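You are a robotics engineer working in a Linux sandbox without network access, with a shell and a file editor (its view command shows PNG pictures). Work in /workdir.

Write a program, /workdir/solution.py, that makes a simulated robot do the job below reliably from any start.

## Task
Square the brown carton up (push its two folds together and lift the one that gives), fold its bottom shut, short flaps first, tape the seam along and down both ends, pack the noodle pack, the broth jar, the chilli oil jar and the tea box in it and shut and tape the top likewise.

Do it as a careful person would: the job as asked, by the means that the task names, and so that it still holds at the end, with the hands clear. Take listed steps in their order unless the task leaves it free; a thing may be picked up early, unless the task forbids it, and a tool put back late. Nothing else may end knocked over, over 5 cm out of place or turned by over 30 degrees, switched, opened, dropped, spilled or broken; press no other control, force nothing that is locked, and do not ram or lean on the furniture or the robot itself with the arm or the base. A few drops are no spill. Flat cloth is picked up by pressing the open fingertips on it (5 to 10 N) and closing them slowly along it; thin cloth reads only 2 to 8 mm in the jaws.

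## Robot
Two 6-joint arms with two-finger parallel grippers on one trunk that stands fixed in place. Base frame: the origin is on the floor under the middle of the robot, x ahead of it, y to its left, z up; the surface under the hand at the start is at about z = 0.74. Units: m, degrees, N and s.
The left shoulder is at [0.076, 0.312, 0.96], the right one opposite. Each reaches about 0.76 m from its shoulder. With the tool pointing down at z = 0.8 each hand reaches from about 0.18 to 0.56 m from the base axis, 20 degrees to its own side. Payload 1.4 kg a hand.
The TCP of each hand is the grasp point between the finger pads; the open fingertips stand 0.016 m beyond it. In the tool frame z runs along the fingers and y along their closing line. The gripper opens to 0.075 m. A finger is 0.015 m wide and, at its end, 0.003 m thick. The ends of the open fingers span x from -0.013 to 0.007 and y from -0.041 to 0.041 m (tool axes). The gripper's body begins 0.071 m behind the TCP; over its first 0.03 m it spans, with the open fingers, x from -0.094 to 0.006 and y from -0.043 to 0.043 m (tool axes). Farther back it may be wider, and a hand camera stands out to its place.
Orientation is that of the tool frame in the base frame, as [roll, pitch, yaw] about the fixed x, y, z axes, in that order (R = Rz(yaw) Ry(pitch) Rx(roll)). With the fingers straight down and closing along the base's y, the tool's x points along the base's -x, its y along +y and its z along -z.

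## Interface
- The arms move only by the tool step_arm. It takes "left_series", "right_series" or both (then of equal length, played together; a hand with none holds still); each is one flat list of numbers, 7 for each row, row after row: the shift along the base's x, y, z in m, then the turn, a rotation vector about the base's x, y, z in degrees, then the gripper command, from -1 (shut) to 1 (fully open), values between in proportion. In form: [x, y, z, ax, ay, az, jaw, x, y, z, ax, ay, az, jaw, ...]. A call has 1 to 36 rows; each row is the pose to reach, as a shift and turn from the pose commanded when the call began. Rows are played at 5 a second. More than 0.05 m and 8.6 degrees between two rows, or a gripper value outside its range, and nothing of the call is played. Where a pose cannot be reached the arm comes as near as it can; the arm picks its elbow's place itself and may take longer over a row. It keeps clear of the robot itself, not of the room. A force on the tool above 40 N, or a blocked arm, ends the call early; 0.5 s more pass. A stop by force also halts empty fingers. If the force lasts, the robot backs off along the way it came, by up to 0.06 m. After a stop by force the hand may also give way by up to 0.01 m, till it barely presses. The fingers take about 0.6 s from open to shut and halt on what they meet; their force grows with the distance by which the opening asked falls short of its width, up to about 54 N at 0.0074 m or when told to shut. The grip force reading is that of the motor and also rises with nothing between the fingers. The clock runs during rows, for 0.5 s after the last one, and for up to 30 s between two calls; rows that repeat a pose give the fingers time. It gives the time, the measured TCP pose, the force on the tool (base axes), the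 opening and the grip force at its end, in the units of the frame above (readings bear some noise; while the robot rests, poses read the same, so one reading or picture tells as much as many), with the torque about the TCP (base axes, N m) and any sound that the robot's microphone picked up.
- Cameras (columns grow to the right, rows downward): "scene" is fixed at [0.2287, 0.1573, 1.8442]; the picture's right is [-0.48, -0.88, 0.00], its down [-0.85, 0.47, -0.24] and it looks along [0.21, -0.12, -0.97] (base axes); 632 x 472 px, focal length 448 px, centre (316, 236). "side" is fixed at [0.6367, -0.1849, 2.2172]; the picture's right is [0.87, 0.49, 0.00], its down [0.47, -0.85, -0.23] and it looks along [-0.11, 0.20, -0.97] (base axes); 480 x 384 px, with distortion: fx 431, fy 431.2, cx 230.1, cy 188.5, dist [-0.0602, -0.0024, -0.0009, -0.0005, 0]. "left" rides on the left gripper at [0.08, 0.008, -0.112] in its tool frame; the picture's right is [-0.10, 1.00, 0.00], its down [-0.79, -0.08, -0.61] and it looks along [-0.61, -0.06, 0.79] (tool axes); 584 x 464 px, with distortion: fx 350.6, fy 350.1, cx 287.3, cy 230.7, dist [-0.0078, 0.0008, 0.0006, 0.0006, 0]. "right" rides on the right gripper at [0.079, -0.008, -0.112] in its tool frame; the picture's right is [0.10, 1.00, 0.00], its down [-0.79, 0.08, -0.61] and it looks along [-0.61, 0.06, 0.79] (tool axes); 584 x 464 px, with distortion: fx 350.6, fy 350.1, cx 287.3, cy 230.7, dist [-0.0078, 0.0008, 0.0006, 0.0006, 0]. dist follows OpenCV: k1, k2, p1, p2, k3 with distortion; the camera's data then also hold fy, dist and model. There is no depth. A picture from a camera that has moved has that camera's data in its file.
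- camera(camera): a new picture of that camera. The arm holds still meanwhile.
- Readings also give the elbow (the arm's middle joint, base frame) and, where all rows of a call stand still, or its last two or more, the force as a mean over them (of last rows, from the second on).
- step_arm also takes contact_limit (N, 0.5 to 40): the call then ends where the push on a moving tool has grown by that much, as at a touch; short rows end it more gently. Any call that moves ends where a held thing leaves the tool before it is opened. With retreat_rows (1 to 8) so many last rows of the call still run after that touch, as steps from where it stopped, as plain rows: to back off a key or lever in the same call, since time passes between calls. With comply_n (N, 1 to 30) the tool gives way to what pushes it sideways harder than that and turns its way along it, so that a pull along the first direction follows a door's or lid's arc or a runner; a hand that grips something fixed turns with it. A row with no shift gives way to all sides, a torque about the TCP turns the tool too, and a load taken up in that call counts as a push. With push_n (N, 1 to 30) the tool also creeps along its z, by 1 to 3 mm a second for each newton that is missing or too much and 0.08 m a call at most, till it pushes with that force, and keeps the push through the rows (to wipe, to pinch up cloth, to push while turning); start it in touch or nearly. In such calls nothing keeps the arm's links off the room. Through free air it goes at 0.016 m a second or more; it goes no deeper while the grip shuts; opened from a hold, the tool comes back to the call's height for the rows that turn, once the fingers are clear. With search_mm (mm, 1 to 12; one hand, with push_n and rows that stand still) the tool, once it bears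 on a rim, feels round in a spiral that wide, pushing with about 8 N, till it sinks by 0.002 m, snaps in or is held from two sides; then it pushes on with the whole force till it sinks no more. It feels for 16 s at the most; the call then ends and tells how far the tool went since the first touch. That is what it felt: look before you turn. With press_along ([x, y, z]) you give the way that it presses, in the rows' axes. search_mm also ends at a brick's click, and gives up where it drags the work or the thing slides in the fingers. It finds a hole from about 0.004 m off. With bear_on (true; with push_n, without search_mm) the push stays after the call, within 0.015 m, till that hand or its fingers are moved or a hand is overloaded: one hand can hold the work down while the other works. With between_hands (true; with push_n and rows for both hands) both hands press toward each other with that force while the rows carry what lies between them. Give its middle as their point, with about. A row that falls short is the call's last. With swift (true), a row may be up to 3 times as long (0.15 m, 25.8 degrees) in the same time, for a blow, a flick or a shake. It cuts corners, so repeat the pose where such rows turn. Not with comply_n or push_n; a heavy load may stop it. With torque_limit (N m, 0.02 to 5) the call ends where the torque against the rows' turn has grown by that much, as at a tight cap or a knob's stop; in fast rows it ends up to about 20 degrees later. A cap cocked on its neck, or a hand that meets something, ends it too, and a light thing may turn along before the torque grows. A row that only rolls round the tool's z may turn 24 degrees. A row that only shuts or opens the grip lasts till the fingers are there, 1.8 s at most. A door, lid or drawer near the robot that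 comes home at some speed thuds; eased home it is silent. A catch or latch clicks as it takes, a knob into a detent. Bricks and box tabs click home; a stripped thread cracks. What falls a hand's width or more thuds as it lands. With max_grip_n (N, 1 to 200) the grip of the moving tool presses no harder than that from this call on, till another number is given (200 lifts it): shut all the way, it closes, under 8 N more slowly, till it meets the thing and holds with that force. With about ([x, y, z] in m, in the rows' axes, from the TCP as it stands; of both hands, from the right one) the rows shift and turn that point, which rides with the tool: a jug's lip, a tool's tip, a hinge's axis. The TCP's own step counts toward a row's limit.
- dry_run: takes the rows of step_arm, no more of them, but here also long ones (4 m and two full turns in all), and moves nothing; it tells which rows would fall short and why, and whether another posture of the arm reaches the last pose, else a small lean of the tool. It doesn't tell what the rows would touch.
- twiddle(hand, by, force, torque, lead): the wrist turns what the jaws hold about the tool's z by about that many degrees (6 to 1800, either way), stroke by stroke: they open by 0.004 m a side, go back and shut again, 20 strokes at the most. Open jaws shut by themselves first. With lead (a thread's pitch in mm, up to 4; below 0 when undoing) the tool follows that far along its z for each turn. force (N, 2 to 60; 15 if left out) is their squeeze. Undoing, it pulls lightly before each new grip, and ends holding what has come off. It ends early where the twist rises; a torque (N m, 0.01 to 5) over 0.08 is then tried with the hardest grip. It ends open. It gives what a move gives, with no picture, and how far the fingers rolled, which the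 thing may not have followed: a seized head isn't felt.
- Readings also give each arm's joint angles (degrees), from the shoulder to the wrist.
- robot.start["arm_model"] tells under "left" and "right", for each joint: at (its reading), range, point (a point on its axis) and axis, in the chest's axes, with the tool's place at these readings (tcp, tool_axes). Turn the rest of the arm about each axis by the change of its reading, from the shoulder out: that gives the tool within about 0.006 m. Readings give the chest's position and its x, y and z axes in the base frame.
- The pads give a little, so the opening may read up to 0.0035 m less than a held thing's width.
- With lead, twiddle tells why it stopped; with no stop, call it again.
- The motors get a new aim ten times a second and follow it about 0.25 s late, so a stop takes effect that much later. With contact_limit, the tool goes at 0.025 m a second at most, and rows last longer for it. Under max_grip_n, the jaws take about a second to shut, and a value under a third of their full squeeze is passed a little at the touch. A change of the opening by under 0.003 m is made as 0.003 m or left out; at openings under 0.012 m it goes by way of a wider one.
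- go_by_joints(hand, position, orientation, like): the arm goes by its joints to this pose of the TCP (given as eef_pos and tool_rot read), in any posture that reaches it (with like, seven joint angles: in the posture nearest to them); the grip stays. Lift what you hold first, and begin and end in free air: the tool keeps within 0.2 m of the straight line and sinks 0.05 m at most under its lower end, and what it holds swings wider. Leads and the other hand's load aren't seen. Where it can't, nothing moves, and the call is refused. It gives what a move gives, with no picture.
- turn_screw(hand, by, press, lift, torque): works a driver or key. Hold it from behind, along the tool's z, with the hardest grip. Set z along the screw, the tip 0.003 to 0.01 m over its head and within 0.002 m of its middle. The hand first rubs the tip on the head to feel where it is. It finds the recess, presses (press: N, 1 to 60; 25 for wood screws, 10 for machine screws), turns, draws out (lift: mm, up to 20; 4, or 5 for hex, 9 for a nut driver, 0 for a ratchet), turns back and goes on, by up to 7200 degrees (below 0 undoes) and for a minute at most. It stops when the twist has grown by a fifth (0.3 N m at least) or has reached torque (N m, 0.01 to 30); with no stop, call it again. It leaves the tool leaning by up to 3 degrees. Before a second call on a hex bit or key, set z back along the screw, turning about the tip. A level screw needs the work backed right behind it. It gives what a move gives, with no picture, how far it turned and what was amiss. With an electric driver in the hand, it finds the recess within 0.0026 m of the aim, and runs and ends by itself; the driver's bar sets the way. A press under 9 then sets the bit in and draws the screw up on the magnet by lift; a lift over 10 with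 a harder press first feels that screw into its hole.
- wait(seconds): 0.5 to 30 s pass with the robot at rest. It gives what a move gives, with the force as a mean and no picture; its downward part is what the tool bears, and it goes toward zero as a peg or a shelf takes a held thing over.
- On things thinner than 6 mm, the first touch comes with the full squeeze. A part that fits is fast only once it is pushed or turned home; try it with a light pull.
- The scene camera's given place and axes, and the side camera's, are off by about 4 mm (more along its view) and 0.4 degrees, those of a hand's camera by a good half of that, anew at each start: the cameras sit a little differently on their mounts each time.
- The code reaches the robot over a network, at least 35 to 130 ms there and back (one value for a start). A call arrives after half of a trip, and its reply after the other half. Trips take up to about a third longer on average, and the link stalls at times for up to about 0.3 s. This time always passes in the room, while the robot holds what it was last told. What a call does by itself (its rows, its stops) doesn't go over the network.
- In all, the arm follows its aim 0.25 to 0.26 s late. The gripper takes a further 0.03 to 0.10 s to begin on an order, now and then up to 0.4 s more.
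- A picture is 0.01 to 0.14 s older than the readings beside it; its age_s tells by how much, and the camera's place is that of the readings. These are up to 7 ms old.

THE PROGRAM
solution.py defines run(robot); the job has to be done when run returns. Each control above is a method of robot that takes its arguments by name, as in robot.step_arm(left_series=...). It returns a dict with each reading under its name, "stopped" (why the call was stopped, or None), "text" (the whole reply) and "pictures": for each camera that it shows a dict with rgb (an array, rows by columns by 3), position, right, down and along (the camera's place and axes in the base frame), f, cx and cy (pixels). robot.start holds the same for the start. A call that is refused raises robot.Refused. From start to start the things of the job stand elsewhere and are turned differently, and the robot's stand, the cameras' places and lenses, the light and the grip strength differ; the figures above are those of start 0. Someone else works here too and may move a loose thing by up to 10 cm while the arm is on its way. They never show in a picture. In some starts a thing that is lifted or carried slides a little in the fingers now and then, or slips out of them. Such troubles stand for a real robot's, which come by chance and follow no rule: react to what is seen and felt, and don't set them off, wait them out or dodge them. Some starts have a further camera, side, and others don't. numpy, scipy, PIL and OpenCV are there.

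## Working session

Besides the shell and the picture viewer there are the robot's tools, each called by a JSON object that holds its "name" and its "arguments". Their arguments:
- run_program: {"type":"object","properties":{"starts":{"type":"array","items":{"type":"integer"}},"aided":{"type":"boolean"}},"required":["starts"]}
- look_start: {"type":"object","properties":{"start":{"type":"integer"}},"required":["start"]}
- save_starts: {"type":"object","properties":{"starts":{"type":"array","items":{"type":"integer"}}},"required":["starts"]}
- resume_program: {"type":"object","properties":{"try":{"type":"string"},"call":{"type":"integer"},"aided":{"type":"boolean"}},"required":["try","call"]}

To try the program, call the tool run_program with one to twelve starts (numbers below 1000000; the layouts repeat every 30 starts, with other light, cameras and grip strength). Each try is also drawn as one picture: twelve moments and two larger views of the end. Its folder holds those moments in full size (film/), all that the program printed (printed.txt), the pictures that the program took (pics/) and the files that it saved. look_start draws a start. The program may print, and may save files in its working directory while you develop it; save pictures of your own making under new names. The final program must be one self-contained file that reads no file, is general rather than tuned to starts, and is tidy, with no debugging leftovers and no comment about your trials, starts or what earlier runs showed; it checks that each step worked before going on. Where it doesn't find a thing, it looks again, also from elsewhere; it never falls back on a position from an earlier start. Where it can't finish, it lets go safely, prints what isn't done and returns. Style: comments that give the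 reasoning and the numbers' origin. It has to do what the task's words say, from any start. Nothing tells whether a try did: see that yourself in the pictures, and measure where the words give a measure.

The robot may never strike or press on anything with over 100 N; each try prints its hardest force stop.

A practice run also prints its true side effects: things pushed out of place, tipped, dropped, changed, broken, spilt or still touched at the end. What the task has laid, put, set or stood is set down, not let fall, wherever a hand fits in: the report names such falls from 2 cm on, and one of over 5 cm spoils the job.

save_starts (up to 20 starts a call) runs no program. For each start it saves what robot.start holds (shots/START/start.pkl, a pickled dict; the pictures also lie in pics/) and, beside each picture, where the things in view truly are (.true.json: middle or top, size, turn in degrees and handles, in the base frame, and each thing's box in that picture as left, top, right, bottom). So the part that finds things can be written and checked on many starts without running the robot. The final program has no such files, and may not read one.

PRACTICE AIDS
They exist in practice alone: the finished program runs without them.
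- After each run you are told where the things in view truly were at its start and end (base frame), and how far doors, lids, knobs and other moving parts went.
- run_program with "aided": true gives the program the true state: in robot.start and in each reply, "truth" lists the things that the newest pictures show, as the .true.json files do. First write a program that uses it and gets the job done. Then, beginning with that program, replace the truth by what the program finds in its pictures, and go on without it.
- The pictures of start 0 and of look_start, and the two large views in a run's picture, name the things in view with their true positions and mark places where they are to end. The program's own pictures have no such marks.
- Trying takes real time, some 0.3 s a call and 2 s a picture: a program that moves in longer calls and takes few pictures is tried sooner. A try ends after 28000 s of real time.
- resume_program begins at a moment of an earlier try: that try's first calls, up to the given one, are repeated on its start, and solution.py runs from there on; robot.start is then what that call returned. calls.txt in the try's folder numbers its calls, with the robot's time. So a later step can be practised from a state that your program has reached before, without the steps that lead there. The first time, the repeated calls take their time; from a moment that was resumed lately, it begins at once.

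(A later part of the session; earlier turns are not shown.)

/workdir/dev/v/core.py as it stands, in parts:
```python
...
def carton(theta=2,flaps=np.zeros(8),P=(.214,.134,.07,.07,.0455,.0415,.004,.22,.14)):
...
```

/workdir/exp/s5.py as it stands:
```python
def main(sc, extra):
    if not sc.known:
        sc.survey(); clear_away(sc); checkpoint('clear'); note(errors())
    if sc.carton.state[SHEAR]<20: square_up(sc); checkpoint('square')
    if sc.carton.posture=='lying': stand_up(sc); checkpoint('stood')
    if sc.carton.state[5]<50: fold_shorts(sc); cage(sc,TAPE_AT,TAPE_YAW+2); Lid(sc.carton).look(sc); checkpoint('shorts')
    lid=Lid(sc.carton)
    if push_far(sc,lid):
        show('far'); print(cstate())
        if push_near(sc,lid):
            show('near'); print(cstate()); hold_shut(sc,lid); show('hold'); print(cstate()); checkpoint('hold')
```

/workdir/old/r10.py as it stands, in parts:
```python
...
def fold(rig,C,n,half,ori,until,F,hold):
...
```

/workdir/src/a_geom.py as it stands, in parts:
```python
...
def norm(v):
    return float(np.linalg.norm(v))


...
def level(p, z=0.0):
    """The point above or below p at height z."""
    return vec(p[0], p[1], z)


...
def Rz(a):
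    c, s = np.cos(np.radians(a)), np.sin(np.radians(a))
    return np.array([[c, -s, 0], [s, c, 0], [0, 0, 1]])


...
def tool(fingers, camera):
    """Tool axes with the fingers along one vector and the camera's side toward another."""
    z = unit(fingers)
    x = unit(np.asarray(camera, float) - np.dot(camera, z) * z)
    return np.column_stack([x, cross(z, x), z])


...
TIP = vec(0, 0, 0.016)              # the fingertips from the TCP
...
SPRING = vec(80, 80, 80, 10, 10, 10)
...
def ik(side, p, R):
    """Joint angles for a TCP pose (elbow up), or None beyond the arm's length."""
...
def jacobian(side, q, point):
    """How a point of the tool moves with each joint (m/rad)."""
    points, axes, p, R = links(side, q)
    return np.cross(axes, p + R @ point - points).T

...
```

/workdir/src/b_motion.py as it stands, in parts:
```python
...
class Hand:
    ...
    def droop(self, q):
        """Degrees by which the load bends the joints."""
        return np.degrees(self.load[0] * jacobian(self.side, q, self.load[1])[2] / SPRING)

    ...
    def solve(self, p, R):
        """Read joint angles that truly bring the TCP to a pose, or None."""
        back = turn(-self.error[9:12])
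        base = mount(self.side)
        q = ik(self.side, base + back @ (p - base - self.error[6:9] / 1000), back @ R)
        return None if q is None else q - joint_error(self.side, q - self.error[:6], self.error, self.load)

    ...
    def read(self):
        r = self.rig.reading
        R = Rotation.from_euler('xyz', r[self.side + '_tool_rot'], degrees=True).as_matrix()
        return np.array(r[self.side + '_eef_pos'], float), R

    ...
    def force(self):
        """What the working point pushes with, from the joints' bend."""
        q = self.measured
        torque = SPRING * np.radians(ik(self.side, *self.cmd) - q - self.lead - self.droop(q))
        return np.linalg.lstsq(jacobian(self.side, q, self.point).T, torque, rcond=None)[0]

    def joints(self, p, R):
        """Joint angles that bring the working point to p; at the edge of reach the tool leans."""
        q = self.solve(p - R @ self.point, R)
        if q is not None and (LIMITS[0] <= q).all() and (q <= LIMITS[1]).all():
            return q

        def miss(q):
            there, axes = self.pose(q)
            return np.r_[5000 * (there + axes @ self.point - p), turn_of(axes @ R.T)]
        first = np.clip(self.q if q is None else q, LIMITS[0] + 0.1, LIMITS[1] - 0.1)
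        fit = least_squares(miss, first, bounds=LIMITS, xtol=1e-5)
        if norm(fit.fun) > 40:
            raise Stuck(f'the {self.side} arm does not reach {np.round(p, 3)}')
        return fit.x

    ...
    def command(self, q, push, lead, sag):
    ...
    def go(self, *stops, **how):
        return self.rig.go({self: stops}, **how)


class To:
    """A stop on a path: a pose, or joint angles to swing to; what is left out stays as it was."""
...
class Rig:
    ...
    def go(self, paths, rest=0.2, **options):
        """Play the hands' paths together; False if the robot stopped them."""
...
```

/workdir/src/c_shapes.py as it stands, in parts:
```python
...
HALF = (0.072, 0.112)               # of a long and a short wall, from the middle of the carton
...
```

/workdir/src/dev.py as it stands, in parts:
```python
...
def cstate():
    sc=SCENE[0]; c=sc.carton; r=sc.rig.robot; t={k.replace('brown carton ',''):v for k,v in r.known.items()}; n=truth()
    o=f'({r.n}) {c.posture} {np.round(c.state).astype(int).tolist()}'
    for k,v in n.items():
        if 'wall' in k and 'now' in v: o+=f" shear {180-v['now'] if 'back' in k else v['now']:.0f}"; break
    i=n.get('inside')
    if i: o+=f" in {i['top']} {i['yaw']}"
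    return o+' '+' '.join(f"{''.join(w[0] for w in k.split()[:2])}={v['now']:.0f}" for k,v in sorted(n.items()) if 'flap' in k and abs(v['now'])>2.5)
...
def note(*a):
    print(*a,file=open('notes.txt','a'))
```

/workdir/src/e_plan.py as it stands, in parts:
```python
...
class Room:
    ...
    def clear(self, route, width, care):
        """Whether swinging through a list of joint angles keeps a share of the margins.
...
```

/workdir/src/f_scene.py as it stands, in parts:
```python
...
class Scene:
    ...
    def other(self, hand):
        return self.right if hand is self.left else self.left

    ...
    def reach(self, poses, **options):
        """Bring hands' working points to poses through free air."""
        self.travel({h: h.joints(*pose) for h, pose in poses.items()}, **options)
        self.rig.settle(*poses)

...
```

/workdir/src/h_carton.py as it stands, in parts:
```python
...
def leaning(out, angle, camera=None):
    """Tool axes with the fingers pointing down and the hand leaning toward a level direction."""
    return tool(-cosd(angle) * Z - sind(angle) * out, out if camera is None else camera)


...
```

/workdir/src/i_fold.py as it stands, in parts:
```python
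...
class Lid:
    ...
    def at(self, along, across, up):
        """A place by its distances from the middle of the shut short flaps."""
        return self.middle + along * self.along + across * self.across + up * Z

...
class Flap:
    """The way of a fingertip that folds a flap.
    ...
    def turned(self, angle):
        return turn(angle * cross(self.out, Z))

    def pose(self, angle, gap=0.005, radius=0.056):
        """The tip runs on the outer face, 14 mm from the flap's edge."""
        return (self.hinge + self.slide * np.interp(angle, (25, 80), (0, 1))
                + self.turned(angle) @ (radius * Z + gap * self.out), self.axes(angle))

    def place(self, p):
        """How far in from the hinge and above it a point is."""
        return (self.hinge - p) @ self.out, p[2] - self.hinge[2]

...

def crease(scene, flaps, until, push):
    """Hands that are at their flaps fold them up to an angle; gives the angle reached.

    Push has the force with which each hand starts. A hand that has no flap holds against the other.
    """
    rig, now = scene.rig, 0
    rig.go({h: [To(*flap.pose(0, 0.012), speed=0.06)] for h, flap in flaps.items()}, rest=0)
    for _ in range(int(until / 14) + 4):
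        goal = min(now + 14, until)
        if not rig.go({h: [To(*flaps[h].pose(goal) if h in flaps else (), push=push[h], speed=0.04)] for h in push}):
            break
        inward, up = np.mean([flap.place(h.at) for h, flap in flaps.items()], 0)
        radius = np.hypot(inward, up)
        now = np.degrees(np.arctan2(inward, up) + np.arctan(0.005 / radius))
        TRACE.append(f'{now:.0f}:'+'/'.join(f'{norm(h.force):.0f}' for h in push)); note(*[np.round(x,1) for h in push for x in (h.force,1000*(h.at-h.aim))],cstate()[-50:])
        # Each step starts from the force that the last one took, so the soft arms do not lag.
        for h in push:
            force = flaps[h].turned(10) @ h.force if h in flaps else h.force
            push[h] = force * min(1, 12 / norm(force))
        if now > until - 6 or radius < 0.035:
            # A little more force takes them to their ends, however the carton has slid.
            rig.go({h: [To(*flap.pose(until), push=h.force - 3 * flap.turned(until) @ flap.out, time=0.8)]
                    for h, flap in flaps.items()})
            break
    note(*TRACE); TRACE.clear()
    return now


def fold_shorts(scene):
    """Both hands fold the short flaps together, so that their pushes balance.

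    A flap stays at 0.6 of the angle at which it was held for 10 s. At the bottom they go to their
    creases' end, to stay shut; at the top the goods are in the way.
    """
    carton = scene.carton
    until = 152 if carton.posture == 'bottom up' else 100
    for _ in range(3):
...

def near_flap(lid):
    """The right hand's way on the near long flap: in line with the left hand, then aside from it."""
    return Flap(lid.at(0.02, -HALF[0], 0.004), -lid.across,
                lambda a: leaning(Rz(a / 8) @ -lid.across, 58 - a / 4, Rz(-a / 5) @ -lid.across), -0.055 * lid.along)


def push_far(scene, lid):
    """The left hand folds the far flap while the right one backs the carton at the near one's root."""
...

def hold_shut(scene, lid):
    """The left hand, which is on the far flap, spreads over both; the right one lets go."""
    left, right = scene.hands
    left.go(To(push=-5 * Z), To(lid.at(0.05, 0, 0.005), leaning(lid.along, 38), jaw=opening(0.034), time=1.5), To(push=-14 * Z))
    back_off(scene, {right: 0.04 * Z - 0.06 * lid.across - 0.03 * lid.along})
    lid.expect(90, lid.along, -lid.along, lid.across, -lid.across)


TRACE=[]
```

```bash
cd /workdir; cat src/dev.py src/h_carton.py; cat mk; cat old/r10.py
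```

```text
# ---- development only
import pickle, sys, os, time, io
np.set_printoptions(precision=3, suppress=True, linewidth=200)
QUIET=['out of reach','leant']
class Spy:
    """Logs every call; counts calls so that checkpoints can be resumed."""
    def __init__(s, robot, n0=0):
        s._r = robot; s.start = robot.start; s.Refused = robot.Refused; s.n = n0; s.log = []; s.truth = robot.start.get('truth', []); s.clock = 0; s.rd=robot.start; s.known={}
    def __getattr__(s, name):
        f = getattr(s._r, name)
        def call(**k):
            r = f(**k); s.n += 1; s.truth = r.get('truth', []); s.clock = r.get('clock', s.clock)
            if r['stopped']: print(f'  ({s.n}) STOP', r['stopped'][:150])
            for line in r['text'].split('\n'):
                if any(w in line for w in QUIET): print(f'  ({s.n})', line.replace('approached as far as the arm can','')[:170])
            e = {a: b for a, b in r.items() if a not in ('pictures',)}
            if name == 'camera':
                p = r['pictures'][k['camera']]
                cv2.imwrite(f"c{s.n:04d}_{k['camera']}.jpg", p['rgb'][:, :, ::-1], [1, 97, cv2.IMWRITE_JPEG_SAMPLING_FACTOR, 0x111111])
                e['cam'] = {a: b for a, b in p.items() if a != 'rgb'}; e['scene']=freeze(SCENE[0])
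            s.known.update({t['name']:t for t in s.truth})
            s.log.append((s.n, name, k, e))
            return r
        return call
    def dump(s):
        pickle.dump(s.log, open('log.pkl', 'wb'))
SCENE=[None]
def freeze(sc):
    T=[sc.carton,sc.gun]+sc.goods
    return pickle.dumps(dict(hands={h.side:{k:(v if k!='held' else v and v.name) for k,v in h.__dict__.items() if k!='rig'} for h in sc.hands},
        cams={n:{k:v for k,v in c.__dict__.items() if k!='hand'} for n,c in sc.cameras.items()},
        things={t.name:{k:v for k,v in t.__dict__.items() if k not in('shape','colours','dots','size','weight','period','spread')} for t in T}, known=[t.name for t in sc.known],
        reading={k:v for k,v in sc.rig.reading.items() if k not in('pictures','truth','text','arm_model')}, extra={k:v for k,v in sc.__dict__.items() if k in getattr(sc,'KEEP',())}))
def thaw(spy,b):
    d=pickle.loads(b); spy.start={**d['reading'],**spy.start,'pictures':{}}; sc=Scene(spy); T={t.name:t for t in [sc.carton,sc.gun]+sc.goods}
    for h in sc.hands: h.__dict__.update(d['hands'][h.side]); h.held=T.get(h.held)
    for n,c in d['cams'].items():
        k=Camera.__new__(Camera); k.__dict__.update(c); k.hand=getattr(sc.rig,n,None); sc.cameras[n]=k
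        if k.hand: k.error=k.hand.error
    sc.fixed=[c for c in sc.cameras.values() if not c.hand]
    for n,t in d['things'].items(): T[n].__dict__.update(t)
    sc.known=[T[n] for n in d['known']]; sc.__dict__.update(d['extra']); return sc
def checkpoint(name, extra=None):
    sc=SCENE[0]; pickle.dump((sc.rig.robot.n, freeze(sc), extra), open(f'ck_{name}.pkl', 'wb'))
    print(f'== {name} call {sc.rig.robot.n} t={sc.rig.robot.clock:.0f} cpu={time.process_time():.0f}')
def begin(robot):
    ck=None
    if 'RESUME' in globals():
        key=lambda r:np.r_[r['left_eef_pos'],r['right_eef_pos']]; C=[pickle.loads(bytes.fromhex(x)) for x in RESUME]
        ck=min(C,key=lambda c:norm(key(pickle.loads(c[1])['reading'])-key(robot.start))) if 'left_eef_pos' in robot.start else C[0]
    spy = Spy(robot, ck[0] if ck else 0)
    SCENE[0]=thaw(spy,ck[1]) if ck else Scene(spy)
    return SCENE[0], (ck[2] if ck else None)
def truth(cam=None):
    r=SCENE[0].rig.robot
    if cam: r.camera(camera=cam)
    return {t['name'].replace('brown carton ', ''): t for t in r.truth}
def show(tag, *hands):
    sc=SCENE[0]; o = f'({sc.rig.robot.n}) {tag}'
    for h in hands or sc.hands:
        o += f" |{h.side[0]} {np.round(h.at, 3)} e{np.round((h.at - h.aim) * 1000).astype(int)} F{np.round(h.force, 1)}"
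        if h.width > 0.001 and h.jaw < opening(h.width) - 0.03: o += f' w{h.width}'
    print(o)
def flaps():
    t=truth(); return ' '.join(f"{''.join(w[0] for w in k.split())}={v['now']:.0f}" for k,v in sorted(t.items()) if 'now' in v and abs(v['now'])>2.5)
def errors(*things):
    sc=SCENE[0]; K=sc.rig.robot.known; o=''
    for t in things or sc.known:
        tr=K.get({'tape gun':'red tape gun','carton':'brown carton inside'}.get(t.name,t.name))
        if not tr: o+=f' {t.name[:3]} ?'; continue
        c=np.array(tr.get('centre',tr.get('top')))
        if t is sc.carton and t.posture=='lying': u=Rz(tr['yaw'])@X; c=c+.039*cross(Z,u)+.07*cosd(t.state[SHEAR])*u
        o+=f" {t.name[:3]} {np.round(t.state[:2]-1000*c[:2]).astype(int)}"+(f"{wrap(t.yaw-tr['yaw'],t.period):.0f}" if t.period else '')
    return o
SLACK=[]
_j=Hand.joints
def _joints(self,p,R):
    SLACK.append((round(slack(self.solve(p-R@self.point,R))),self.side[0],self.rig.robot.n)); return _j(self,p,R)
Hand.joints=_joints
def slacks(lim=3):
    o={}
    for s,h,n in SLACK:
        if s<lim: o[(n,h)]=min(s,o.get((n,h),99))
    if o: print('slack',' '.join(f'{n}{h}:{s}' for (n,h),s in o.items()))
def run(robot):
    sc, extra = begin(robot)
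    try: main(sc, extra)
    except Exception as e:
        import traceback; print(f'({sc.rig.robot.n})',''.join(traceback.format_exception(e)[-4:])[-600:])
    finally: sc.rig.robot.dump(); slacks()
def cstate():
    sc=SCENE[0]; c=sc.carton; r=sc.rig.robot; t={k.replace('brown carton ',''):v for k,v in r.known.items()}; n=truth()
    o=f'({r.n}) {c.posture} {np.round(c.state).astype(int).tolist()}'
    for k,v in n.items():
        if 'wall' in k and 'now' in v: o+=f" shear {180-v['now'] if 'back' in k else v['now']:.0f}"; break
    i=n.get('inside')
    if i: o+=f" in {i['top']} {i['yaw']}"
    return o+' '+' '.join(f"{''.join(w[0] for w in k.split()[:2])}={v['now']:.0f}" for k,v in sorted(n.items()) if 'flap' in k and abs(v['now'])>2.5)
_w=globals().get('watch')
def watch(sc,**k):
    f=_w(sc,**k); note(cstate(),f'sup {f.support:.2f} n{f.count} d{np.round(f.doubt[:4],1)}'); return f
def note(*a):
    print(*a,file=open('notes.txt','a'))
# ---------------------------------------------------------------- setting the carton up

# Where the arms have the most slack: to square the carton, to fold and pack it, and to tape it.
FLAT_AT, FOLD_AT, TAPE_AT = vec(0.42, 0, TABLE), vec(0.35, 0, TABLE), vec(0.48, -0.04, TABLE)
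TAPE_YAW = 146                      # the seam then points at the left shoulder


def leaning(out, angle, camera=None):
    """Tool axes with the fingers pointing down and the hand leaning toward a level direction."""
    return tool(-cosd(angle) * Z - sind(angle) * out, out if camera is None else camera)


def from_above(hand, p):
    """Tool axes as nearly upright as the reach to a point on the table allows."""
    back = level(mount(hand.side) - p)
    return leaning(unit(back), np.interp(norm(back), (0.4, 0.6), (5, 27)), -X)


def back_off(scene, shifts):
    """Hands that press on something ease off where they are, then move by given shifts."""
    scene.rig.go({h: [To(h.at, push=0 * Z, time=0.6), To(h.at + shift, speed=0.1)] for h, shift in shifts.items()})


def watch(scene, **free):
    """See where the carton is; its walls' angle and its flaps' may be left open by some degrees."""
    spread = scene.carton.spread.copy()
    spread[SHEAR], spread[BOTTOM:TOP], spread[TOP:] = (free.get(k, 0) for k in ('shear', 'bottom', 'top'))
    try:
        return scene.locate(scene.carton, spread)
    except Lost:
        hands = [h for h in scene.hands if not h.held]
        scene.rest(*hands)
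        return scene.locate(scene.carton, spread, hands)


def drag(scene):
    """Slide the flat carton under two fingertips to the middle, its bottom flaps toward the robot."""
    carton, (left, right) = scene.carton, scene.hands
    spots = block(np.linspace(-0.15, 0.15, 11), np.linspace(-0.09, 0.09, 7), (0,))
    for _ in range(10):
        watch(scene)
        shift, twist = level(FLAT_AT - carton.centre), wrap(-90 - carton.yaw)
        if norm(shift) < 0.028 and abs(twist) < 8:
            return
        # Only the middle has been cleared for swinging it round.
        twist = np.clip(twist, *vec(-1, 1) * (65 if norm(shift) < 0.04 else 10))
        tracks = np.array([level(carton.centre + k * shift, TABLE + 0.008) + spots @ Rz(carton.yaw + k * twist).T
                           for k in np.linspace(0, 1, 5)])
        # The tips grip card only when steep, so they go where they stay near their shoulders,
        # over the table, and far enough apart for the hands.
        far = [np.linalg.norm(tracks[..., :2] - mount(h.side)[:2], axis=2).max(0).clip(0.45)
               + (0.28 - tracks[..., 0].min(0)).clip(0) * 9 for h in scene.hands]
        apart = (tracks[:, :, None, 1] - tracks[:, None, :, 1]).min(0)
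        cost = np.maximum(far[0][:, None], far[1]) + 5 * (0.17 - apart).clip(0) - 0.2 * apart
        ways = {h: tracks[:, k] for h, k in zip(scene.hands, np.unravel_index(cost.argmin(), cost.shape))}
        left.point = right.point = TIP
        scene.reach({h: (w[0] + 0.035 * Z, from_above(h, w[0])) for h, w in ways.items()}, jaw=-1)
        scene.rig.go({h: [To(w[0], speed=0.06), To(push=-7 * Z)] for h, w in ways.items()}, rest=0)
        # Pressed with 7 N, it takes 2.5 N to slide.
        time = max(0.3, *(norm(w[1] - w[0]) / 0.07 for w in ways.values()))
        scene.rig.go({h: [To(b, from_above(h, b), push=-7 * Z + 2.5 * (b - a) / (norm(b - a) + 0.001), time=time)
                          for a, b in zip(w, w[1:])] for h, w in ways.items()})
        scene.rig.insist()
        back_off(scene, {h: 0.07 * Z + 0.04 * h.sign * Y for h in scene.hands})
        carton.put(carton.centre + shift, carton.yaw + twist)
    raise Stuck('the flat carton cannot be brought to the middle')


def open_out(scene, height):
    """Push the flat carton's folds together and lift the right one; False if it did not give.

    The right tip meets its fold at a height over the table, on the upper of the two layers. The creases spring back by about 47 degrees, so the walls go on to 135.
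    """
    carton, rig, (left, right) = scene.carton, scene.rig, scene.hands
    u, v = Rz(carton.yaw)[:, :2].T
    middle, out = level(carton.centre), {left: -u, right: u}
    folds = {h: middle + (LONG + SHORT) / 2 * out[h] for h in out}
    left.point = right.point = TIP
    scene.reach({h: (level(folds[h] + 0.025 * out[h], TABLE + 0.035),
                     tool(-sind(50) * out[h] + 0.1 * v - cosd(50) * Z, -v)) for h in out}, jaw=-1)
    rig.go({h: [To(level(h.aim, TABLE - 0.002), push=-2 * Z, speed=0.04)] for h in out}, rest=0.4)
    if max(abs(h.at[2] - TABLE) for h in out) > 0.018:
        back_off(scene, {h: 0.06 * Z for h in out})
        raise Lost('something is in the way beside the flat carton')
    z = {left: left.at[2] + 0.0015, right: right.at[2] + height}
    rig.go({h: [To(level(folds[h] + 0.02 * out[h], z[h]), push=0 * Z)] for h in out})
    rig.settle(left, right, within=0.001)
    rig.go({left: [To(level(folds[left], z[left]), push=4 * u - Z, speed=0.03)],
            right: [To(level(folds[right], z[right]), push=-4 * u, speed=0.03)]}, rest=0.6)
    corner, fold = left.at, right.at
    hinge = fold - SHORT * u

    def arc(angle):
        return hinge + (SHORT - 0.005) * (cosd(angle) * u + sind(angle) * Z) + 0.005 * cosd(min(angle, 90)) * u
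    # Nearly flat, the push has next to no lever, so it starts hard and eases as the walls rise.
    steps = ((0, 19), (7, 19), (14, 17), (22, 12), (30, 8), (42, 4))
    done = rig.go({left: [To(corner, push=force * u - 2 * Z, time=1.2) for _, force in steps],
                   right: [To(arc(angle), push=-force * u, time=1.2) for angle, force in steps]})
    # At 42 degrees the folds are 23 mm nearer; a tip that has slipped off is far from its path.
    nearer = norm(fold - corner) - norm(right.at - left.at)
    if not done or nearer < 0.012 or max(norm(cross(h.at - h.aim, v)) for h in out) > 0.025:
        back_off(scene, {h: 0.06 * Z + 0.03 * out[h] for h in out})
        return False
    rig.go({left: [To(push=2 * u - 2 * Z)],
            right: [To(arc(a), push=-2 * (sind(a) * u - cosd(a) * Z), speed=0.07) for a in range(55, 136, 10)]})
    rig.wait(12)                    # the creases creep for about 10 s
    right.go(*[To(arc(a), push=0 * Z, speed=0.05) for a in range(125, 64, -10)])
    back_off(scene, {h: 0.06 * out[h] + 0.04 * Z for h in out})
    carton.state[SHEAR] = 88
    carton.put(hinge - LONG / 2 * u, carton.yaw)
    return True


def square_up(scene):
    carton = scene.carton
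    for height in (0.006, 0.007, 0.005, 0.008, 0.006, 0.004):
        drag(scene)
        if open_out(scene, height):
            watch(scene, shear=15)
            if carton.state[SHEAR] > 70:
                return
            break
    raise Stuck('the carton does not open out')


def stand_up(scene):
    """Pinch the upper bottom flap and swing the tube onto its top end."""
    carton, (left, right) = scene.carton, scene.hands

    def pinch(frame, pitch):
        # The fingers slant in from the right, which keeps the wrist clear of its ends.
        return frame @ tool(cosd(35) * (Ry(-pitch) @ -Z) + sind(35) * Y, -Y)
    frame = Rz(carton.yaw + 90)
    top = carton.centre + frame @ vec(0, -SHORT / 2 * cosd(carton.state[SHEAR]), HALF[0])
    p, R = top + frame @ vec(-HINGE[0] - 0.05, -0.02, 0.015), pinch(frame, 65)
    right.point = TCP
    scene.travel({left: resting(left), right: right.joints(p - 0.06 * R[:, 2], R)}, jaw=1)
    right.go(To(p, speed=0.06))
    scene.rig.settle(right)
    right.go(To(jaw=-1, time=1), rest=0.6, max_grip_n=20)
    end = FOLD_AT + vec(HALF[0], -0.02, 0.208)
    # It rolls over its far edge, and goes sideways only once it hangs: a drag would shear it.
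    aside = p[1] + 0.005 - end[1]
    right.go(*[To(end + vec(x, y, z), pinch(np.eye(3), pitch), speed=0.08, spin=25) for pitch, x, y, z in (
        (45, -0.035, aside, 0.012), (20, -0.015, aside, 0.04), (0, 0, aside, 0.03), (-3, 0, 0, 0.02))],
        To(end - 0.003 * Z, push=-2 * Z, speed=0.03), rest=0.4)
    right.go(To(right.at, push=0 * Z), To(jaw=opening(0.04), time=0.8), To(right.at - 0.06 * right.R[:, 2], speed=0.08))
    carton.posture = 'bottom up'
    carton.put(FOLD_AT, -90)
    watch(scene, shear=15, bottom=4)


# ---------------------------------------------------------------- the standing carton


def seam(carton):
    """The level directions along the seam, to the left, and across it, away from the robot."""
    along = Rz(wrap(carton.yaw - 90, 180) + 90) @ X
    return along, cross(along, Z)


def cage(scene, place, yaw, diagonal=None):
    """Take two opposite corners between the open fingers and slide the carton to a place.

    Yaw is the seam's heading there. The left hand takes the far corner if the diagonal is 1 and
    the near one if it is -1; by default, that which keeps the hands most nearly side by side.
    """
    carton, rig = scene.carton, scene.rig
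    start, first = level(carton.centre), heading(seam(carton)[0])
    diagonal = diagonal or (1 if first + yaw > 180 else -1)
    # The tips go 20 mm under the walls' top, and the hands lean enough to clear standing flaps.
    z, width = carton.centre[2] + HINGE[1] - 0.02, 0.055

    def hold(hand, k, gap=0.0, skew=0.0):
        now = first + k * (yaw - first)
        frame = Rz(now) @ np.diag([hand.sign, -hand.sign * diagonal, 1])
        # The wrists have slack only when they lean to their own sides, however the corner faces.
        slant = np.clip(diagonal * (now - 90 - 8 * hand.sign), 21, 65)
        corner = frame @ vec(HALF[1] + skew, HALF[0], 0)
        p = corner + frame @ vec(gap - width / 2 * sind(slant), gap - width / 2 * cosd(slant), 0)
        return (level(start + k * (place - start) + p, z), leaning(frame @ Rz(slant) @ X, 49),
                -2.5 * unit(corner))
    # Where the walls are not yet square, the corners stand out along the seam.
    skew = SHORT / 2 * abs(cosd(carton.state[SHEAR]))
    for hand in scene.hands:
        hand.point = TIP - 0.013 * X        # the fingertips' upper edge, which leads
    scene.reach({h: hold(h, 0, 0.02, skew)[:2] for h in scene.hands}, jaw=opening(width))
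    rig.go({h: [To(hold(h, 0, 0, skew)[0], speed=0.05), To(*hold(h, 0), time=1)] for h in scene.hands}, rest=0.4)
    time = max(0.2, norm(level(place - start)) / 0.07 / 4, abs(yaw - first) / 20 / 4)
    rig.go({h: [To(*hold(h, k), time=time) for k in (0.25, 0.5, 0.75, 1)] for h in scene.hands}, rest=0.4)
    rig.insist()
    back_off(scene, {h: hold(h, 1, 0.025)[0] - hold(h, 1)[0] + 0.015 * Z for h in scene.hands})
    carton.put(place, carton.yaw + yaw - first)


#!/usr/bin/env python3
# mk experiment.py [run_prefix checkpoint]  -> solution.py (library + dev helpers + experiment); all starts of that run are embedded
import sys,glob,pickle
parts=sorted(glob.glob('/workdir/src/[a-y]_*.py'))+['/workdir/src/dev.py']+['/workdir/exp/'+f for f in sys.argv[1].split(',')]
s=''.join(open(f).read() for f in parts); R=[]
for run,ck in zip(sys.argv[2::2],sys.argv[3::2]):
    for f in sorted(glob.glob(f'/workdir/runs/{run}*/ck_{ck}.pkl')):
        b=open(f,'rb').read(); R.append(b.hex()); print('resume',f.split('/')[-2],pickle.loads(b)[0])
if R: s+=f'\nRESUME={R!r}\n'
compile(s,'solution.py','exec'); open('/workdir/solution.py','w').write(s)
def lean(out,lam,cam=None,extra=0*Z):
    return tool(-Z-np.tan(np.radians(lam))*out-extra,out if cam is None else cam)
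def fold(rig,C,n,half,ori,until,F,hold):
    L,R=H=rig.left,rig.right; sg=lambda h:SIDE[h.side]
    arc=lambda h,th,r=.056:C+sg(h)*n*(half-r*sind(th)+.005*cosd(th))+Z*(r*cosd(th)+.005*sind(th))
    nrm=lambda h,th:-sg(h)*n*cosd(th)-Z*sind(th)
    now=0; push={h:F*nrm(h,10) for h in H}
    for i in range(16):
        th=min(now+14,until)
        rig.go({h:[To(arc(h,th),ori(h,th),push=push[h],speed=.04)] for h in H},rest=.2)
        a,b=half-(L.at-R.at)@n/2,(L.at[2]+R.at[2])/2-C[2]; r=np.hypot(a,b)
        last,now=now,np.degrees(np.arctan2(a,b)+np.arctan(.005/r))
        if half<.1: show(rig,f'th{th:.0f} now{now:.0f} r{r:.3f} {ang(rig)}')
        for h in H:
            f=turn(10*np.cross(nrm(h,0),-Z))@h.force; push[h]=f*min(1,14/norm(f))
        if now>until-5 or r<.035: break
    rig.robot.wait(seconds=hold); print(ang(rig)); rig.picture('scene'); checkpoint(rig,'held')
    rig.go({h:[To(arc(h,t),ori(h,t),push=0*Z,speed=.05) for t in np.linspace(th-15,th*.4,4)]+[To(arc(h,th*.4)+.03*Z+sg(h)*n*.09)] for h in H},rest=.6); st(rig,'rel','scene')
def ang(rig):
    t=truth(rig,None); return ' '.join(f"{''.join(w[0] for w in k.split())}={v['now']:.0f}" for k,v in sorted(t.items()) if 'now' in v and ('bottom' in k))
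def main(rig, extra):
    L,R=rig.left,rig.right; H=(L,R); C,d,n=extra; T_(rig,'scene'); sg=lambda h:SIDE[h.side]
    ori=lambda h,th:lean(n,35-th/9,d,.8*d) if h is L else lean(-n,55-th/4)
    rig.go({h:[To(C+sg(h)*n*.11+.056*Z,ori(h,0)),To(C+sg(h)*n*.082+.056*Z)] for h in H}); rig.settle(*H)
    fold(rig,C,n,.072,ori,92,6,8)
    checkpoint(rig,'long',(C,d,n))
```

```bash
cd /workdir; cat src/a_geom.py | sed -n 60,185p; cat dev/lg.py; cat runs/064_start0/notes.txt | tail -40
```

```text
    c, s = np.cos(np.radians(a)), np.sin(np.radians(a))
    return np.array([[c, -s, 0], [s, c, 0], [0, 0, 1]])


def sind(a):
    return np.sin(np.radians(a))


def cosd(a):
    return np.cos(np.radians(a))


def heading(v):
    return float(np.degrees(np.arctan2(v[1], v[0])))


def wrap(a, period=360):
    return (a + period / 2) % period - period / 2


def tool(fingers, camera):
    """Tool axes with the fingers along one vector and the camera's side toward another."""
    z = unit(fingers)
    x = unit(np.asarray(camera, float) - np.dot(camera, z) * z)
    return np.column_stack([x, cross(z, x), z])


DOWN = tool(-Z, -X)

# ---------------------------------------------------------------- the arm

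# Link lengths and ranges as robot.start['arm_model'] gives them, without its fixed third joint.
RANGE = vec([-148, 173], [-88, 118], [2, 175], [-88, 88], [2, 178], [-118, 118])
# Paths keep 2 degrees from the joints' ends, and the elbow from stretching out (13.8 degrees).
LIMITS = (np.maximum(RANGE[:, 0] + 2, vec(-180, -180, 24, -180, -180, -180)), RANGE[:, 1] - 2)
UPPER, FORE, FORE_RISE, WRIST = 0.264, 0.245, 0.06, 0.074
HAND = vec(0.044, 0, 0.1663)        # the TCP from the wrist's centre, tool axes
TIP = vec(0, 0, 0.016)              # the fingertips from the TCP
TCP = vec(0, 0, 0)
# The joints act as springs (N m/rad: reported force over the lag behind the command) and
# stick by dry friction (degrees of lag with which a joint comes to rest in free air).
SPRING = vec(80, 80, 80, 10, 10, 10)
STICK = vec(0.3, 1.0, 0.75, 0.65, 0.7, 0.55)


def mount(side):
    return vec(0.06, 0.3 * SIDE[side], 0.96)


def links(side, q):
    """A point on each joint's axis, the axes, and the TCP's place and axes."""
    s = SIDE[side]
    R = Rz(-s * q[0])
    across = R[:, 1]
    shoulder = mount(side) + 0.02 * R[:, 0]
    R = R @ Ry(q[1])
    elbow = shoulder + UPPER * R[:, 2]
    R = R @ Ry(q[2] - 90)
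    wrist = elbow + R @ (FORE, 0, FORE_RISE)
    R = R @ Ry(q[3])
    centre, yaw_axis = wrist + WRIST * R[:, 0], s * R[:, 2]
    R = R @ Rz(s * (q[4] - 90)) @ Rx(-s * q[5]) @ Ry(90)
    points = np.array([mount(side), shoulder, elbow, wrist, centre, centre])
    axes = np.array([-s * Z, across, across, across, yaw_axis, -s * R[:, 2]])
    return points, axes, centre + R @ HAND, R


def fk(side, q):
    return links(side, q)[2:]


def ik(side, p, R):
    """Joint angles for a TCP pose (elbow up), or None beyond the arm's length."""
    s = SIDE[side]
    centre = p - R @ HAND - mount(side)
    swing = heading(centre)
    M = Rz(-swing) @ R @ Ry(-90)
    pitch = np.degrees(np.arctan2(-M[2, 0], M[0, 0]))
    yaw = np.degrees(np.arcsin(np.clip(M[1, 0], -1, 1)))
    roll = np.degrees(np.arctan2(-M[1, 2], M[1, 1]))
    r = np.hypot(centre[0], centre[1]) - 0.02 - WRIST * cosd(pitch)
    z = centre[2] + WRIST * sind(pitch)
    fore = np.hypot(FORE, FORE_RISE)
    c = (r * r + z * z - UPPER ** 2 - fore ** 2) / (2 * UPPER * fore)
    if abs(c) > 1:
        return None
    bend = np.arccos(c)
    q2 = np.degrees(np.arctan2(r, z) - np.arctan2(fore * np.sin(bend), UPPER + fore * c))
    q3 = np.degrees(bend + np.arctan2(FORE_RISE, FORE))
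    return vec(-s * swing, q2, q3, wrap(pitch - q2 - q3 + 90), 90 + s * yaw, -s * roll)


def slack(q):
    """Degrees that joint angles keep from the joints' ends and from the stretched elbow."""
    if q is None:
        return -90.0
    return float(min((q - RANGE[:, 0]).min(), (RANGE[:, 1] - q).min(), q[2] - 22))


def jacobian(side, q, point):
    """How a point of the tool moves with each joint (m/rad)."""
    points, axes, p, R = links(side, q)
    return np.cross(axes, p + R @ point - points).T

# How far an arm may be off its readings (one standard deviation): the joints' zeros (degrees),
# the shoulder's place (mm) and tilt, the camera's place (mm) and tilt, and the wrist's flex.
ARM_SPREAD = vec(0.7, 0.7, 0.7, 3, 3, 3, 10, 4, 4, 0.5, 0.5, 0.5, 3, 3, 3, 0.3, 0.3, 0.3, 0.7)
FLEX = 0.7                          # degrees for each N m on a wrist joint that no encoder sees
HAND_WEIGHT = (7.0, vec(-0.04, 0, -0.11))


def joint_error(side, q, error, load):
    """True joint angles less the read ones."""
    points, axes, p, R = links(side, q)
    lever = sum(weight * (p + R @ where - points[3:]) for weight, where in (HAND_WEIGHT, load))
    torque = lever[:, 0] * axes[3:, 1] - lever[:, 1] * axes[3:, 0]
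    return error[:6] + np.concatenate([(0, 0, 0), (FLEX + error[18]) * torque])


def true_pose(side, q, error, load):
    """Where the TCP really is at read joint angles."""
    p, R = fk(side, q + joint_error(side, q, error, load))
    tilt = turn(error[9:12])
    return mount(side) + error[6:9] / 1000 + tilt @ (p - mount(side)), tilt @ R


# lg.py run a b : compact log of calls a..b
import re
exec(open('/workdir/dev/lib.py').read())
for n,name,k,e in logof(sys.argv[1]):
    if not int(sys.argv[2])<=n<=int(sys.argv[3]): continue
    T={t['name'].replace('brown carton ',''):t for t in e.get('truth',[])}
    o=f"{n} {name[:4]}"
    if name!='camera':
        o+=f" t{e['clock']:.0f}"
        for s in ('left','right'):
            if name=='step_arm' and s+'_series' not in k: continue
            o+=f" {s[0]}{np.round(np.array(e[s+'_eef_pos'])*1000).astype(int)} F{np.round(e[s+'_contact_force']).astype(int)}"
    for kk,v in T.items():
        if 'wall' in kk and 'now' in v: o+=f" sh{180-v['now'] if 'back' in kk else v['now']:.0f}"; break
    i=T.get('inside')
    if i: o+=f" in{np.round(np.array(i['top'])*1000).astype(int)} {i['yaw']:.0f}"
    o+=' '+' '.join(f"{''.join(w[0] for w in kk.split()[:2])}={v['now']:.0f}" for kk,v in sorted(T.items()) if 'flap' in kk and abs(v.get('now',0))>2.5)
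    print(re.sub(r' +',' ',o).replace('[ ','['))
[-4.5 -3.6  1.4] [ 3.   6.3 -6.1] [-0.9  0.6  2. ] [ 3.1  1.  -0. ] [0.483, -0.037, 0.897] -38.0 bb=7 fb=6 lb=99 rb=99
[-2.8 -7.2  0.4] [-1.4  9.2 -5.3] [-4.5 -1.7  4. ] [ 0.7 -0.4 -2.6] 0.479, -0.038, 0.896] -35.0 bb=11 fb=8 lb=99 rb=99
[-4.9 -6.5  0. ] [10.1 -2.1  2.5] [-6.1 -2.8  5.8] [-10.1  -4.4 -12.5] 0.482, -0.052, 0.899] -40.0 bb=13 fb=8 lb=99 rb=99
[-6.1 -7.  -1.9] [10.4 -1.   7.9] [-7.1 -3.4  7.5] [-14.3  -6.  -15.8] n [0.48, -0.055, 0.9] -40.0 bb=15 fb=7 lb=99 rb=99
[-3.7 -8.9 -3.9] [ 0.6 -0.8  0.9] [-6.8 -3.5  8. ] [-14.9  -4.6 -13.2] , -0.055, 0.897] -40.0 bb=32 fb=6 ft=6 lb=99 rb=99
[-3.4 -5.8 -4.3] [ -4.7 -12.6   0.3] [-5.5 -2.8  7.4] [-14.5  -3.9 -10.9] [0.48, -0.054, 0.896] -40.0 bb=61 fb=6 lb=98 rb=99
[-2.7 -3.2 -4.3] [ -7.4 -11.8  -2.2] [-5.1 -2.7  6.8] [-8.2 -1.2 -4.8] , -0.047, 0.896] -40.0 bb=85 bt=4 fb=6 lb=98 rb=99
[-3.1 -0.1 -4.7] [-6.  -9.3  2.1] [-5.3 -2.9  6.3] [-5.1  0.1 -1.5] , -0.045, 0.896] -40.0 bb=91 bt=6 fb=6 lb=98 rb=99
8:6/2 17:8/6 26:8/9 31:9/11 44:10/11 64:8/10 82:6/9 88:6/9
[1.  1.3 0.8] [3.3 2.4 1.8]  -0.022, 0.896] -40.0 bb=91 bt=10 fb=6 lb=98 rb=99
[2.4 1.9 0.4] [-0.7  0.5 -0.8]  -0.013, 0.895] -40.0 bb=91 bt=15 fb=8 lb=98 rb=99
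[1.2 2.8 0.7] [ 3.8 -4.1 -2. ]  -0.004, 0.895] -37.0 bb=91 bt=17 fb=8 lb=98 rb=99
[ 4.4  4.8 -0.6] [-3.  -1.1 -2.1] , 0.003, 0.894] -34.0 bb=91 bt=18 fb=8 lb=98 rb=99
[ 3.1  4.3 -0.9] [12.6 -0.5  1.5] , 0.012, 0.894] -27.0 bb=91 bt=17 fb=6 lb=98 rb=99
[ 1.6  4.1 -0.3] [ 7.8 -2.4 -3.6] , 0.012, 0.894] -27.0 bb=91 bt=17 fb=5 lb=98 rb=99
17:2 32:3 47:3 61:7 75:5 93:4
```

```bash
cd /workdir
python3 - <<'E'
import re
s=open('src/b_motion.py').read()
old=s[s.index('        """What the working point pushes with, from the joints\' bend."""'):s.index('    def joints(self, p, R):')]
new='''        """What the working point pushes with, from how far it lags behind its command."""
        q = self.measured
        J = jacobian(self.side, q, self.point)
        bend = np.radians(ik(self.side, *self.cmd) - q - self.lead - self.droop(q))
        return np.linalg.solve(J / SPRING @ J.T, J @ bend)

'''
open('src/b_motion.py','w').write(s.replace(old,new))
E
tail -32 runs/062_start0/notes.txt | cut -c1-200; python3 dev/lg.py 062_start0 153 175
```

```text
 car [-2  3]0 tap [-2  5]-1 noo [ 2 12]-0 bro [3 0] chi [6 1] tea [-1 11]-4
(78) lying [504, -34, -79, 2, 0, 0, 0, 0, 0, 0, 0, 0] shear 2 in [0.455, 0.024, 0.813] -79.0  sup 1.00 n504 d[1.1 1.  0.1 0. ]
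(88) lying [424, -2, -87, 2, 0, 0, 0, 0, 0, 0, 0, 0] shear 2 in [0.384, 0.064, 0.813] -86.0  sup 0.99 n284 d[0.8 0.8 0.1 0. ]
(104) lying [437, 60, -89, 89, 0, 0, 0, 0, 0, 0, 0, 0] shear 90 in [0.4, 0.056, 0.813] -89.0  sup 0.98 n305 d[1.  1.1 0.2 0.5]
(112) bottom up [352, 10, -90, 81, -1, 1, 0, 1, 0, 0, 0, 0] shear 82 in [0.353, 0.017, 0.896] -90.0  sup 0.98 n358 d[1.1 1.1 0.3 0.5]
(124) bottom up [351, 3, -94, 94, -1, 1, 0, 1, 0, 0, 0, 0] shear 96 in [0.352, -0.007, 0.896] -95.0  sup 0.99 n409 d[0.9 0.9 0.2 0.4]
15:6/5 30:5/2 44:3/3 54:6/5 66:6/6 82:4/5 102:2/2 115:4/3 130:3/3 147:2/2
(142) bottom up [351, 3, -94, 94, -1, 1, 0, 1, 0, 0, 0, 0] shear 91 in [0.35, -0.005, 0.896] -96.0 bb=-4 lb=163 rb=164
(145) bottom up [348, -2, -96, 90, -1, 92, -2, 90, 0, 0, 0, 0] shear 91 in [0.349, -0.006, 0.896] -96.0 bb=-4 lb=99 rb=99 sup 0.90 n345 d[1.1 1.  0.2 0. ]
(153) bottom up [481, -38, -38, 90, 1, 95, 0, 95, 0, 0, 0, 0] shear 87 in [0.481, -0.039, 0.896] -37.0 lb=99 rb=99 sup 0.84 n378 d[1.  1.1 0.2 0. ]
17:7/3 32:8/6 60:1/2 80:4/1 90:3/1
(165) bottom up [481, -38, -38, 90, 1, 95, 0, 95, 0, 0, 0, 0] shear 87 in [0.458, -0.109, 0.896] -8.0 fb=28 lb=98 rb=99
153 came sh87 in[481 -39 896] -37 lb=99 rb=99
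154 step t349 l[428 105 899] F[0 0 0] r[526 -191 899] F[0 0 0] sh87 in[481 -39 896] -37 lb=99 rb=99
155 step t354 l[542 56 975] F[-13 3 -4] r[410 -128 967] F[0 -1 4] sh87 in[481 -39 896] -37 lb=99 rb=99
156 step t355 l[542 56 973] F[2 1 3] r[410 -129 967] F[7 2 1] sh87 in[481 -39 896] -37 lb=99 rb=99
157 step t356 r[408 -127 973] F[6 1 2] sh87 in[481 -39 896] -37 lb=99 rb=99
158 step t357 r[409 -128 968] F[-1 0 2] sh87 in[481 -39 896] -37 lb=99 rb=99
159 step t358 l[527 36 968] F[13 -1 3] r[423 -110 967] F[-5 -3 -2] sh87 in[481 -39 896] -37 lb=99 rb=99
160 step t360 l[514 23 965] F[10 4 -1] r[441 -87 976] F[-9 -7 -1] sh87 in[480 -39 896] -38 bb=10 fb=19 lb=99 rb=99
161 step t361 l[500 7 965] F[16 2 3] r[447 -83 965] F[-10 -8 0] sh87 in[470 -55 896] -35 bb=11 fb=42 lb=99 rb=99
162 step t362 l[456 -24 959] F[4 -2 1] r[465 -64 958] F[-6 -2 -1] sh87 in[456 -107 896] -7 fb=28 lb=98 rb=99
163 step t364 l[463 -6 928] F[5 -2 -2] r[494 -70 939] F[-9 -2 -2] sh87 in[458 -105 896] -7 fb=28 lb=98 rb=99
164 step t366 l[449 5 921] F[6 -2 0] r[502 -72 923] F[-10 -3 -2] sh87 in[458 -105 896] -7 fb=28 lb=98 rb=99
165 step t367 l[449 8 914] F[5 -3 1] r[497 -77 913] F[-8 -2 0] sh87 in[458 -109 896] -8 fb=28 lb=98 rb=99
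166 step t370 l[399 18 873] F[0 0 2] sh87 fb=28 lb=98 rb=99
167 step t373 r[483 -149 948] F[7 2 1] sh87 in[468 -163 896] -12 fb=24 lb=98 rb=99
```

```bash
cd /workdir; python3 - <<'E'
s=open('src/i_fold.py').read()
a=s.index('def crease('); b=s.index('def fold_shorts(')
s=s[:a]+'''def crease(scene, flaps, until, push, now=0):
    """Hands that are at their flaps fold them up to an angle; gives the angle reached.

    Push has the force with which each hand starts. A hand that has no flap holds against the other.
    """
    rig = scene.rig
    rig.go({h: [To(*flap.pose(now, 0.012), speed=0.06)] for h, flap in flaps.items()}, rest=0)
    for _ in range(int((until - now) / 14) + 5):
        goal = min(now + 14, until)
        if not rig.go({h: [To(*flaps[h].pose(goal) if h in flaps else (), push=push[h], speed=0.04)] for h in push}):
            break
        slid = sum(level(h.at - h.aim) for h in push if h not in flaps)
        inward, up = np.mean([flap.place(h.at - slid) for h, flap in flaps.items()], 0)
        radius = np.hypot(inward, up)
        now = np.degrees(np.arctan2(inward, up) + np.arctan(0.005 / radius))
        TRACE.append(f'{now:.0f}:'+'/'.join(f'{norm(h.force):.0f}' for h in push)); note(*[np.round(x,1) for h in push for x in (h.force,1000*(h.at-h.aim))],cstate().split('shear')[-1])
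        # Each step starts from the force that the last one took, so the soft arms do not lag.
        for h in push:
            force = flaps[h].turned(10) @ h.force if h in flaps else h.force
            push[h] = force * min(1, (13 if h in flaps else 25) / norm(force))
        if now > until - 6 or radius < 0.035:
            # A little more force takes them to their ends, however the carton has slid.
            rig.go({h: [To(*flap.pose(until), push=h.force - 3 * flap.turned(until) @ flap.out, time=0.8)]
                    for h, flap in flaps.items() if until >= 90} or {scene.left: [To()]})
            break
    note(*TRACE); TRACE.clear()
    return now


'''+s[b:]
a=s.index('def near_flap('); b=s.index('def hold_shut(')
s=s[:a]+'''def long_flaps(scene, lid, aside=0):
    """The hands' ways on the long flaps: the left one's on the far flap, the right one's in line with it."""
    return {scene.left: Flap(lid.at(0.02, HALF[0], 0.004), lid.across,
                             lambda a: tool(-Z - (0.6 - a / 150) * lid.across - 0.8 * lid.along, lid.along)),
            scene.right: Flap(lid.at(0.02, -HALF[0], 0.004), -lid.across,
                              lambda a: leaning(Rz(a / 8) @ -lid.across, 58 - a / 4, Rz(-a / 5) @ -lid.across), -aside * lid.along)}


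def push_longs(scene, lid):
    """Crease the near flap and fold the far one, each against the other hand.

    A crease gives at about 8 N and takes no more as it goes on, so of two flaps that are pushed
    alike only one would fold. The hand that holds against it pushes at half the lever.
    """
    rig, (left, right) = scene.rig, scene.hands
    flaps = long_flaps(scene, lid)
    far, near = flaps[left], flaps[right]
    left.point = right.point = TIP
    scene.reach({left: far.pose(0, 0.035, 0.032), right: near.pose(0, 0.035)}, jaw=-1)
    left.go(To(*far.pose(5, 0.005, 0.032), speed=0.05), rest=0)
    if crease(scene, {right: near}, 62, {left: -5 * far.out - Z, right: -5 * near.out - Z}) < 45:
        return False
    rig.go({left: [To(*far.pose(0, 0.012), push=0 * Z, time=1.5)], right: [To(*near.pose(35, 0.005, 0.03), push=-2 * Z, time=1.5)]})
    return crease(scene, {left: far}, 90, {left: -5 * far.out - Z, right: -4 * near.out - 4 * Z}) > 75


def push_near(scene, lid, now, clamp):
    """The left hand clamps the carton by its far flap, and the right one folds the near flap."""
    left, right = scene.hands
    near = long_flaps(scene, lid, 0.055)[right]
    scene.rig.go({left: [To(lid.at(0.045, 0.022, 0.006), leaning(lid.along, 38), push=-clamp * Z, time=1.2)],
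                  right: [To(*near.pose(now, 0.015), push=0 * Z, time=1.2)]}, rest=0)
    return crease(scene, {right: near}, 90, {right: near.turned(now) @ (3 * lid.across)}, now) > 75


'''+s[b:]
open('src/i_fold.py','w').write(s)
s=open('exp/s5.py').read()
s=s.replace('push_far(sc,lid)','push_longs(sc,lid)').replace('push_near(sc,lid)','push_near(sc,lid,30,12)')
open('exp/s5.py','w').write(s)
E
./mk s5.py 062 shorts
```

```text
resume 062_start0 153
resume 062_start1 251
resume 062_start5 170
```

{"name": "resume_program", "arguments": {"try": "runs/062_start0", "call": 153, "aided": true}}

```text
start 0: the program ran to its end; ended at 398 s after 34 calls; force stops 0; side effects: kit carton back bottom is still touched; picture: runs/065_start0/film.png
truly, at the start (base frame, m): brown carton middle [0.494, 0.032, 0.742], turned -79.0 degrees; noodle pack middle [0.526, 0.315, 0.761], turned 98.0 degrees; brown carton inside top [0.455, 0.024, 0.813], turned -79.0 degrees; broth jar middle [0.611, -0.252, 0.773], turned -84.0 degrees; chilli oil jar middle [0.682, -0.185, 0.769], turned -12.0 degrees; tea box middle [0.739, 0.296, 0.77], turned -172.0 degrees; red tape gun middle [0.588, -0.437, 0.769], turned -8.0 degrees; brown carton right bottom flap middle [0.453, -0.16, 0.744], turned to -0.0 degrees (shut 90.0, open 0.0); brown carton back bottom flap middle [0.441, -0.121, 0.751], turned to 0.0 degrees (shut 90.0, open 0.0)
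truly, at the end (base frame, m): brown carton middle [0.435, -0.105, 0.856], turned -37.0 degrees; noodle pack middle [0.298, 0.428, 0.761], turned -90.0 degrees; brown carton inside top [0.478, -0.048, 0.896], turned -37.0 degrees; broth jar middle [0.611, -0.252, 0.773], turned -84.0 degrees; chilli oil jar middle [0.294, -0.461, 0.769], turned -142.0 degrees; tea box middle [0.739, 0.296, 0.77], turned -172.0 degrees; brown carton back bottom flap middle [0.495, -0.015, 0.902], turned to 90.6 degrees (shut 90.0, open 0.0); brown carton left bottom flap middle [0.415, 0.002, 0.893], turned to 98.6 degrees (shut 90.0, open 0.0); brown carton front bottom flap middle [0.452, -0.082, 0.924], turned to 51.8 degrees (shut 90.0, open 0.0); brown carton back wall middle [0.516, 0.014, 0.856], turned to 87.4 degrees (shut 90.0, open 0.0); brown carton left wall middle [0.386, 0.022, 0.856], turned to 92.6 degrees (shut 90.0, open 0.0); brown carton right bottom flap middle [0.536, -0.093, 0.892], turned to 99.0 degrees (shut 90.0, open 0.0); brown carton right wall middle [0.565, -0.113, 0.856], turned to 92.6 degrees (shut 90.0, open 0.0); brown carton back top flap middle [0.517, 0.015, 0.775], turned to -1.3 degrees (shut 90.0, open 0.0); brown carton left top flap middle [0.387, 0.022, 0.779], turned to 0.3 degrees (shut 90.0, open 0.0); brown carton front top flap middle [0.438, -0.1, 0.775], turned to 7.9 degrees (shut 90.0, open 0.0)
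truly, parts that move: brown carton right bottom flap turns from 90 (shut) to 0 (open) degrees: -0 at the start, -0 to 99.1 on the way, 99 at the end; brown carton back bottom flap turns from 90 (shut) to 0 (open) degrees: 0 at the start, -1.7 to 90.9 on the way, 90.6 at the end; brown carton left wall turns from 90 (shut) to 0 (open) degrees: 87.3 at the start, 87.2 to 92.6 on the way, 92.6 at the end; brown carton left bottom flap turns from 90 (shut) to 0 (open) degrees: 98.6 at the start, 98.6 to 98.6 on the way, 98.6 at the end; brown carton right wall turns from 90 (shut) to 0 (open) degrees: 87.3 at the start, 87.2 to 92.6 on the way, 92.6 at the end; brown carton front bottom flap turns from 90 (shut) to 0 (open) degrees: -0.2 at the start, -0.2 to 90.6 on the way, 51.8 at the end; brown carton back wall turns from 90 (shut) to 0 (open) degrees: 92.7 at the start, 87.4 to 92.8 on the way, 87.4 at the end; brown carton left top flap turns from 90 (shut) to 0 (open) degrees: 0.3 at the start, 0.3 to 0.3 on the way, 0.3 at the end
(177) far |l [ 0.475 -0.01   0.907] e[0 3 1] F[-3.  -3.6 -9.8] |r [ 0.432 -0.07   0.932] e[3 2 3] F[3.2 4.  0.7]
(177) bottom up [481, -38, -38, 90, 1, 95, 0, 95, 0, 0, 0, 0] shear 87 in [0.478, -0.044, 0.896] -38.0 bb=91 fb=40 ft=3 lb=99 rb=99
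(185) near |l [0.468 0.004 0.906] e[ 9 -3  3] F[-2.1  1.  -9.7] |r [ 0.503 -0.074  0.904] e[ 4 -2 -2] F[ 1.7 -1.8 -7.1]
(185) bottom up [481, -38, -38, 90, 1, 95, 0, 95, 0, 0, 0, 0] shear 93 in [0.483, -0.041, 0.896] -37.0 bb=91 bt=4 fb=91 lb=99 rb=99
(187) hold |l [0.458 0.002 0.907] e[17 10  5] F[ -2.4  -1.3 -10.8] |r [ 0.488 -0.144  0.94 ] e[ 0 -1 -3] F[-0.3 -0.1  0.9]
(187) bottom up [481, -38, -38, 90, 90, 90, 90, 90, 0, 0, 0, 0] shear 93 in [0.478, -0.048, 0.896] -37.0 bb=91 fb=52 ft=8 lb=99 rb=99
== hold call 187 t=398 cpu=1
```

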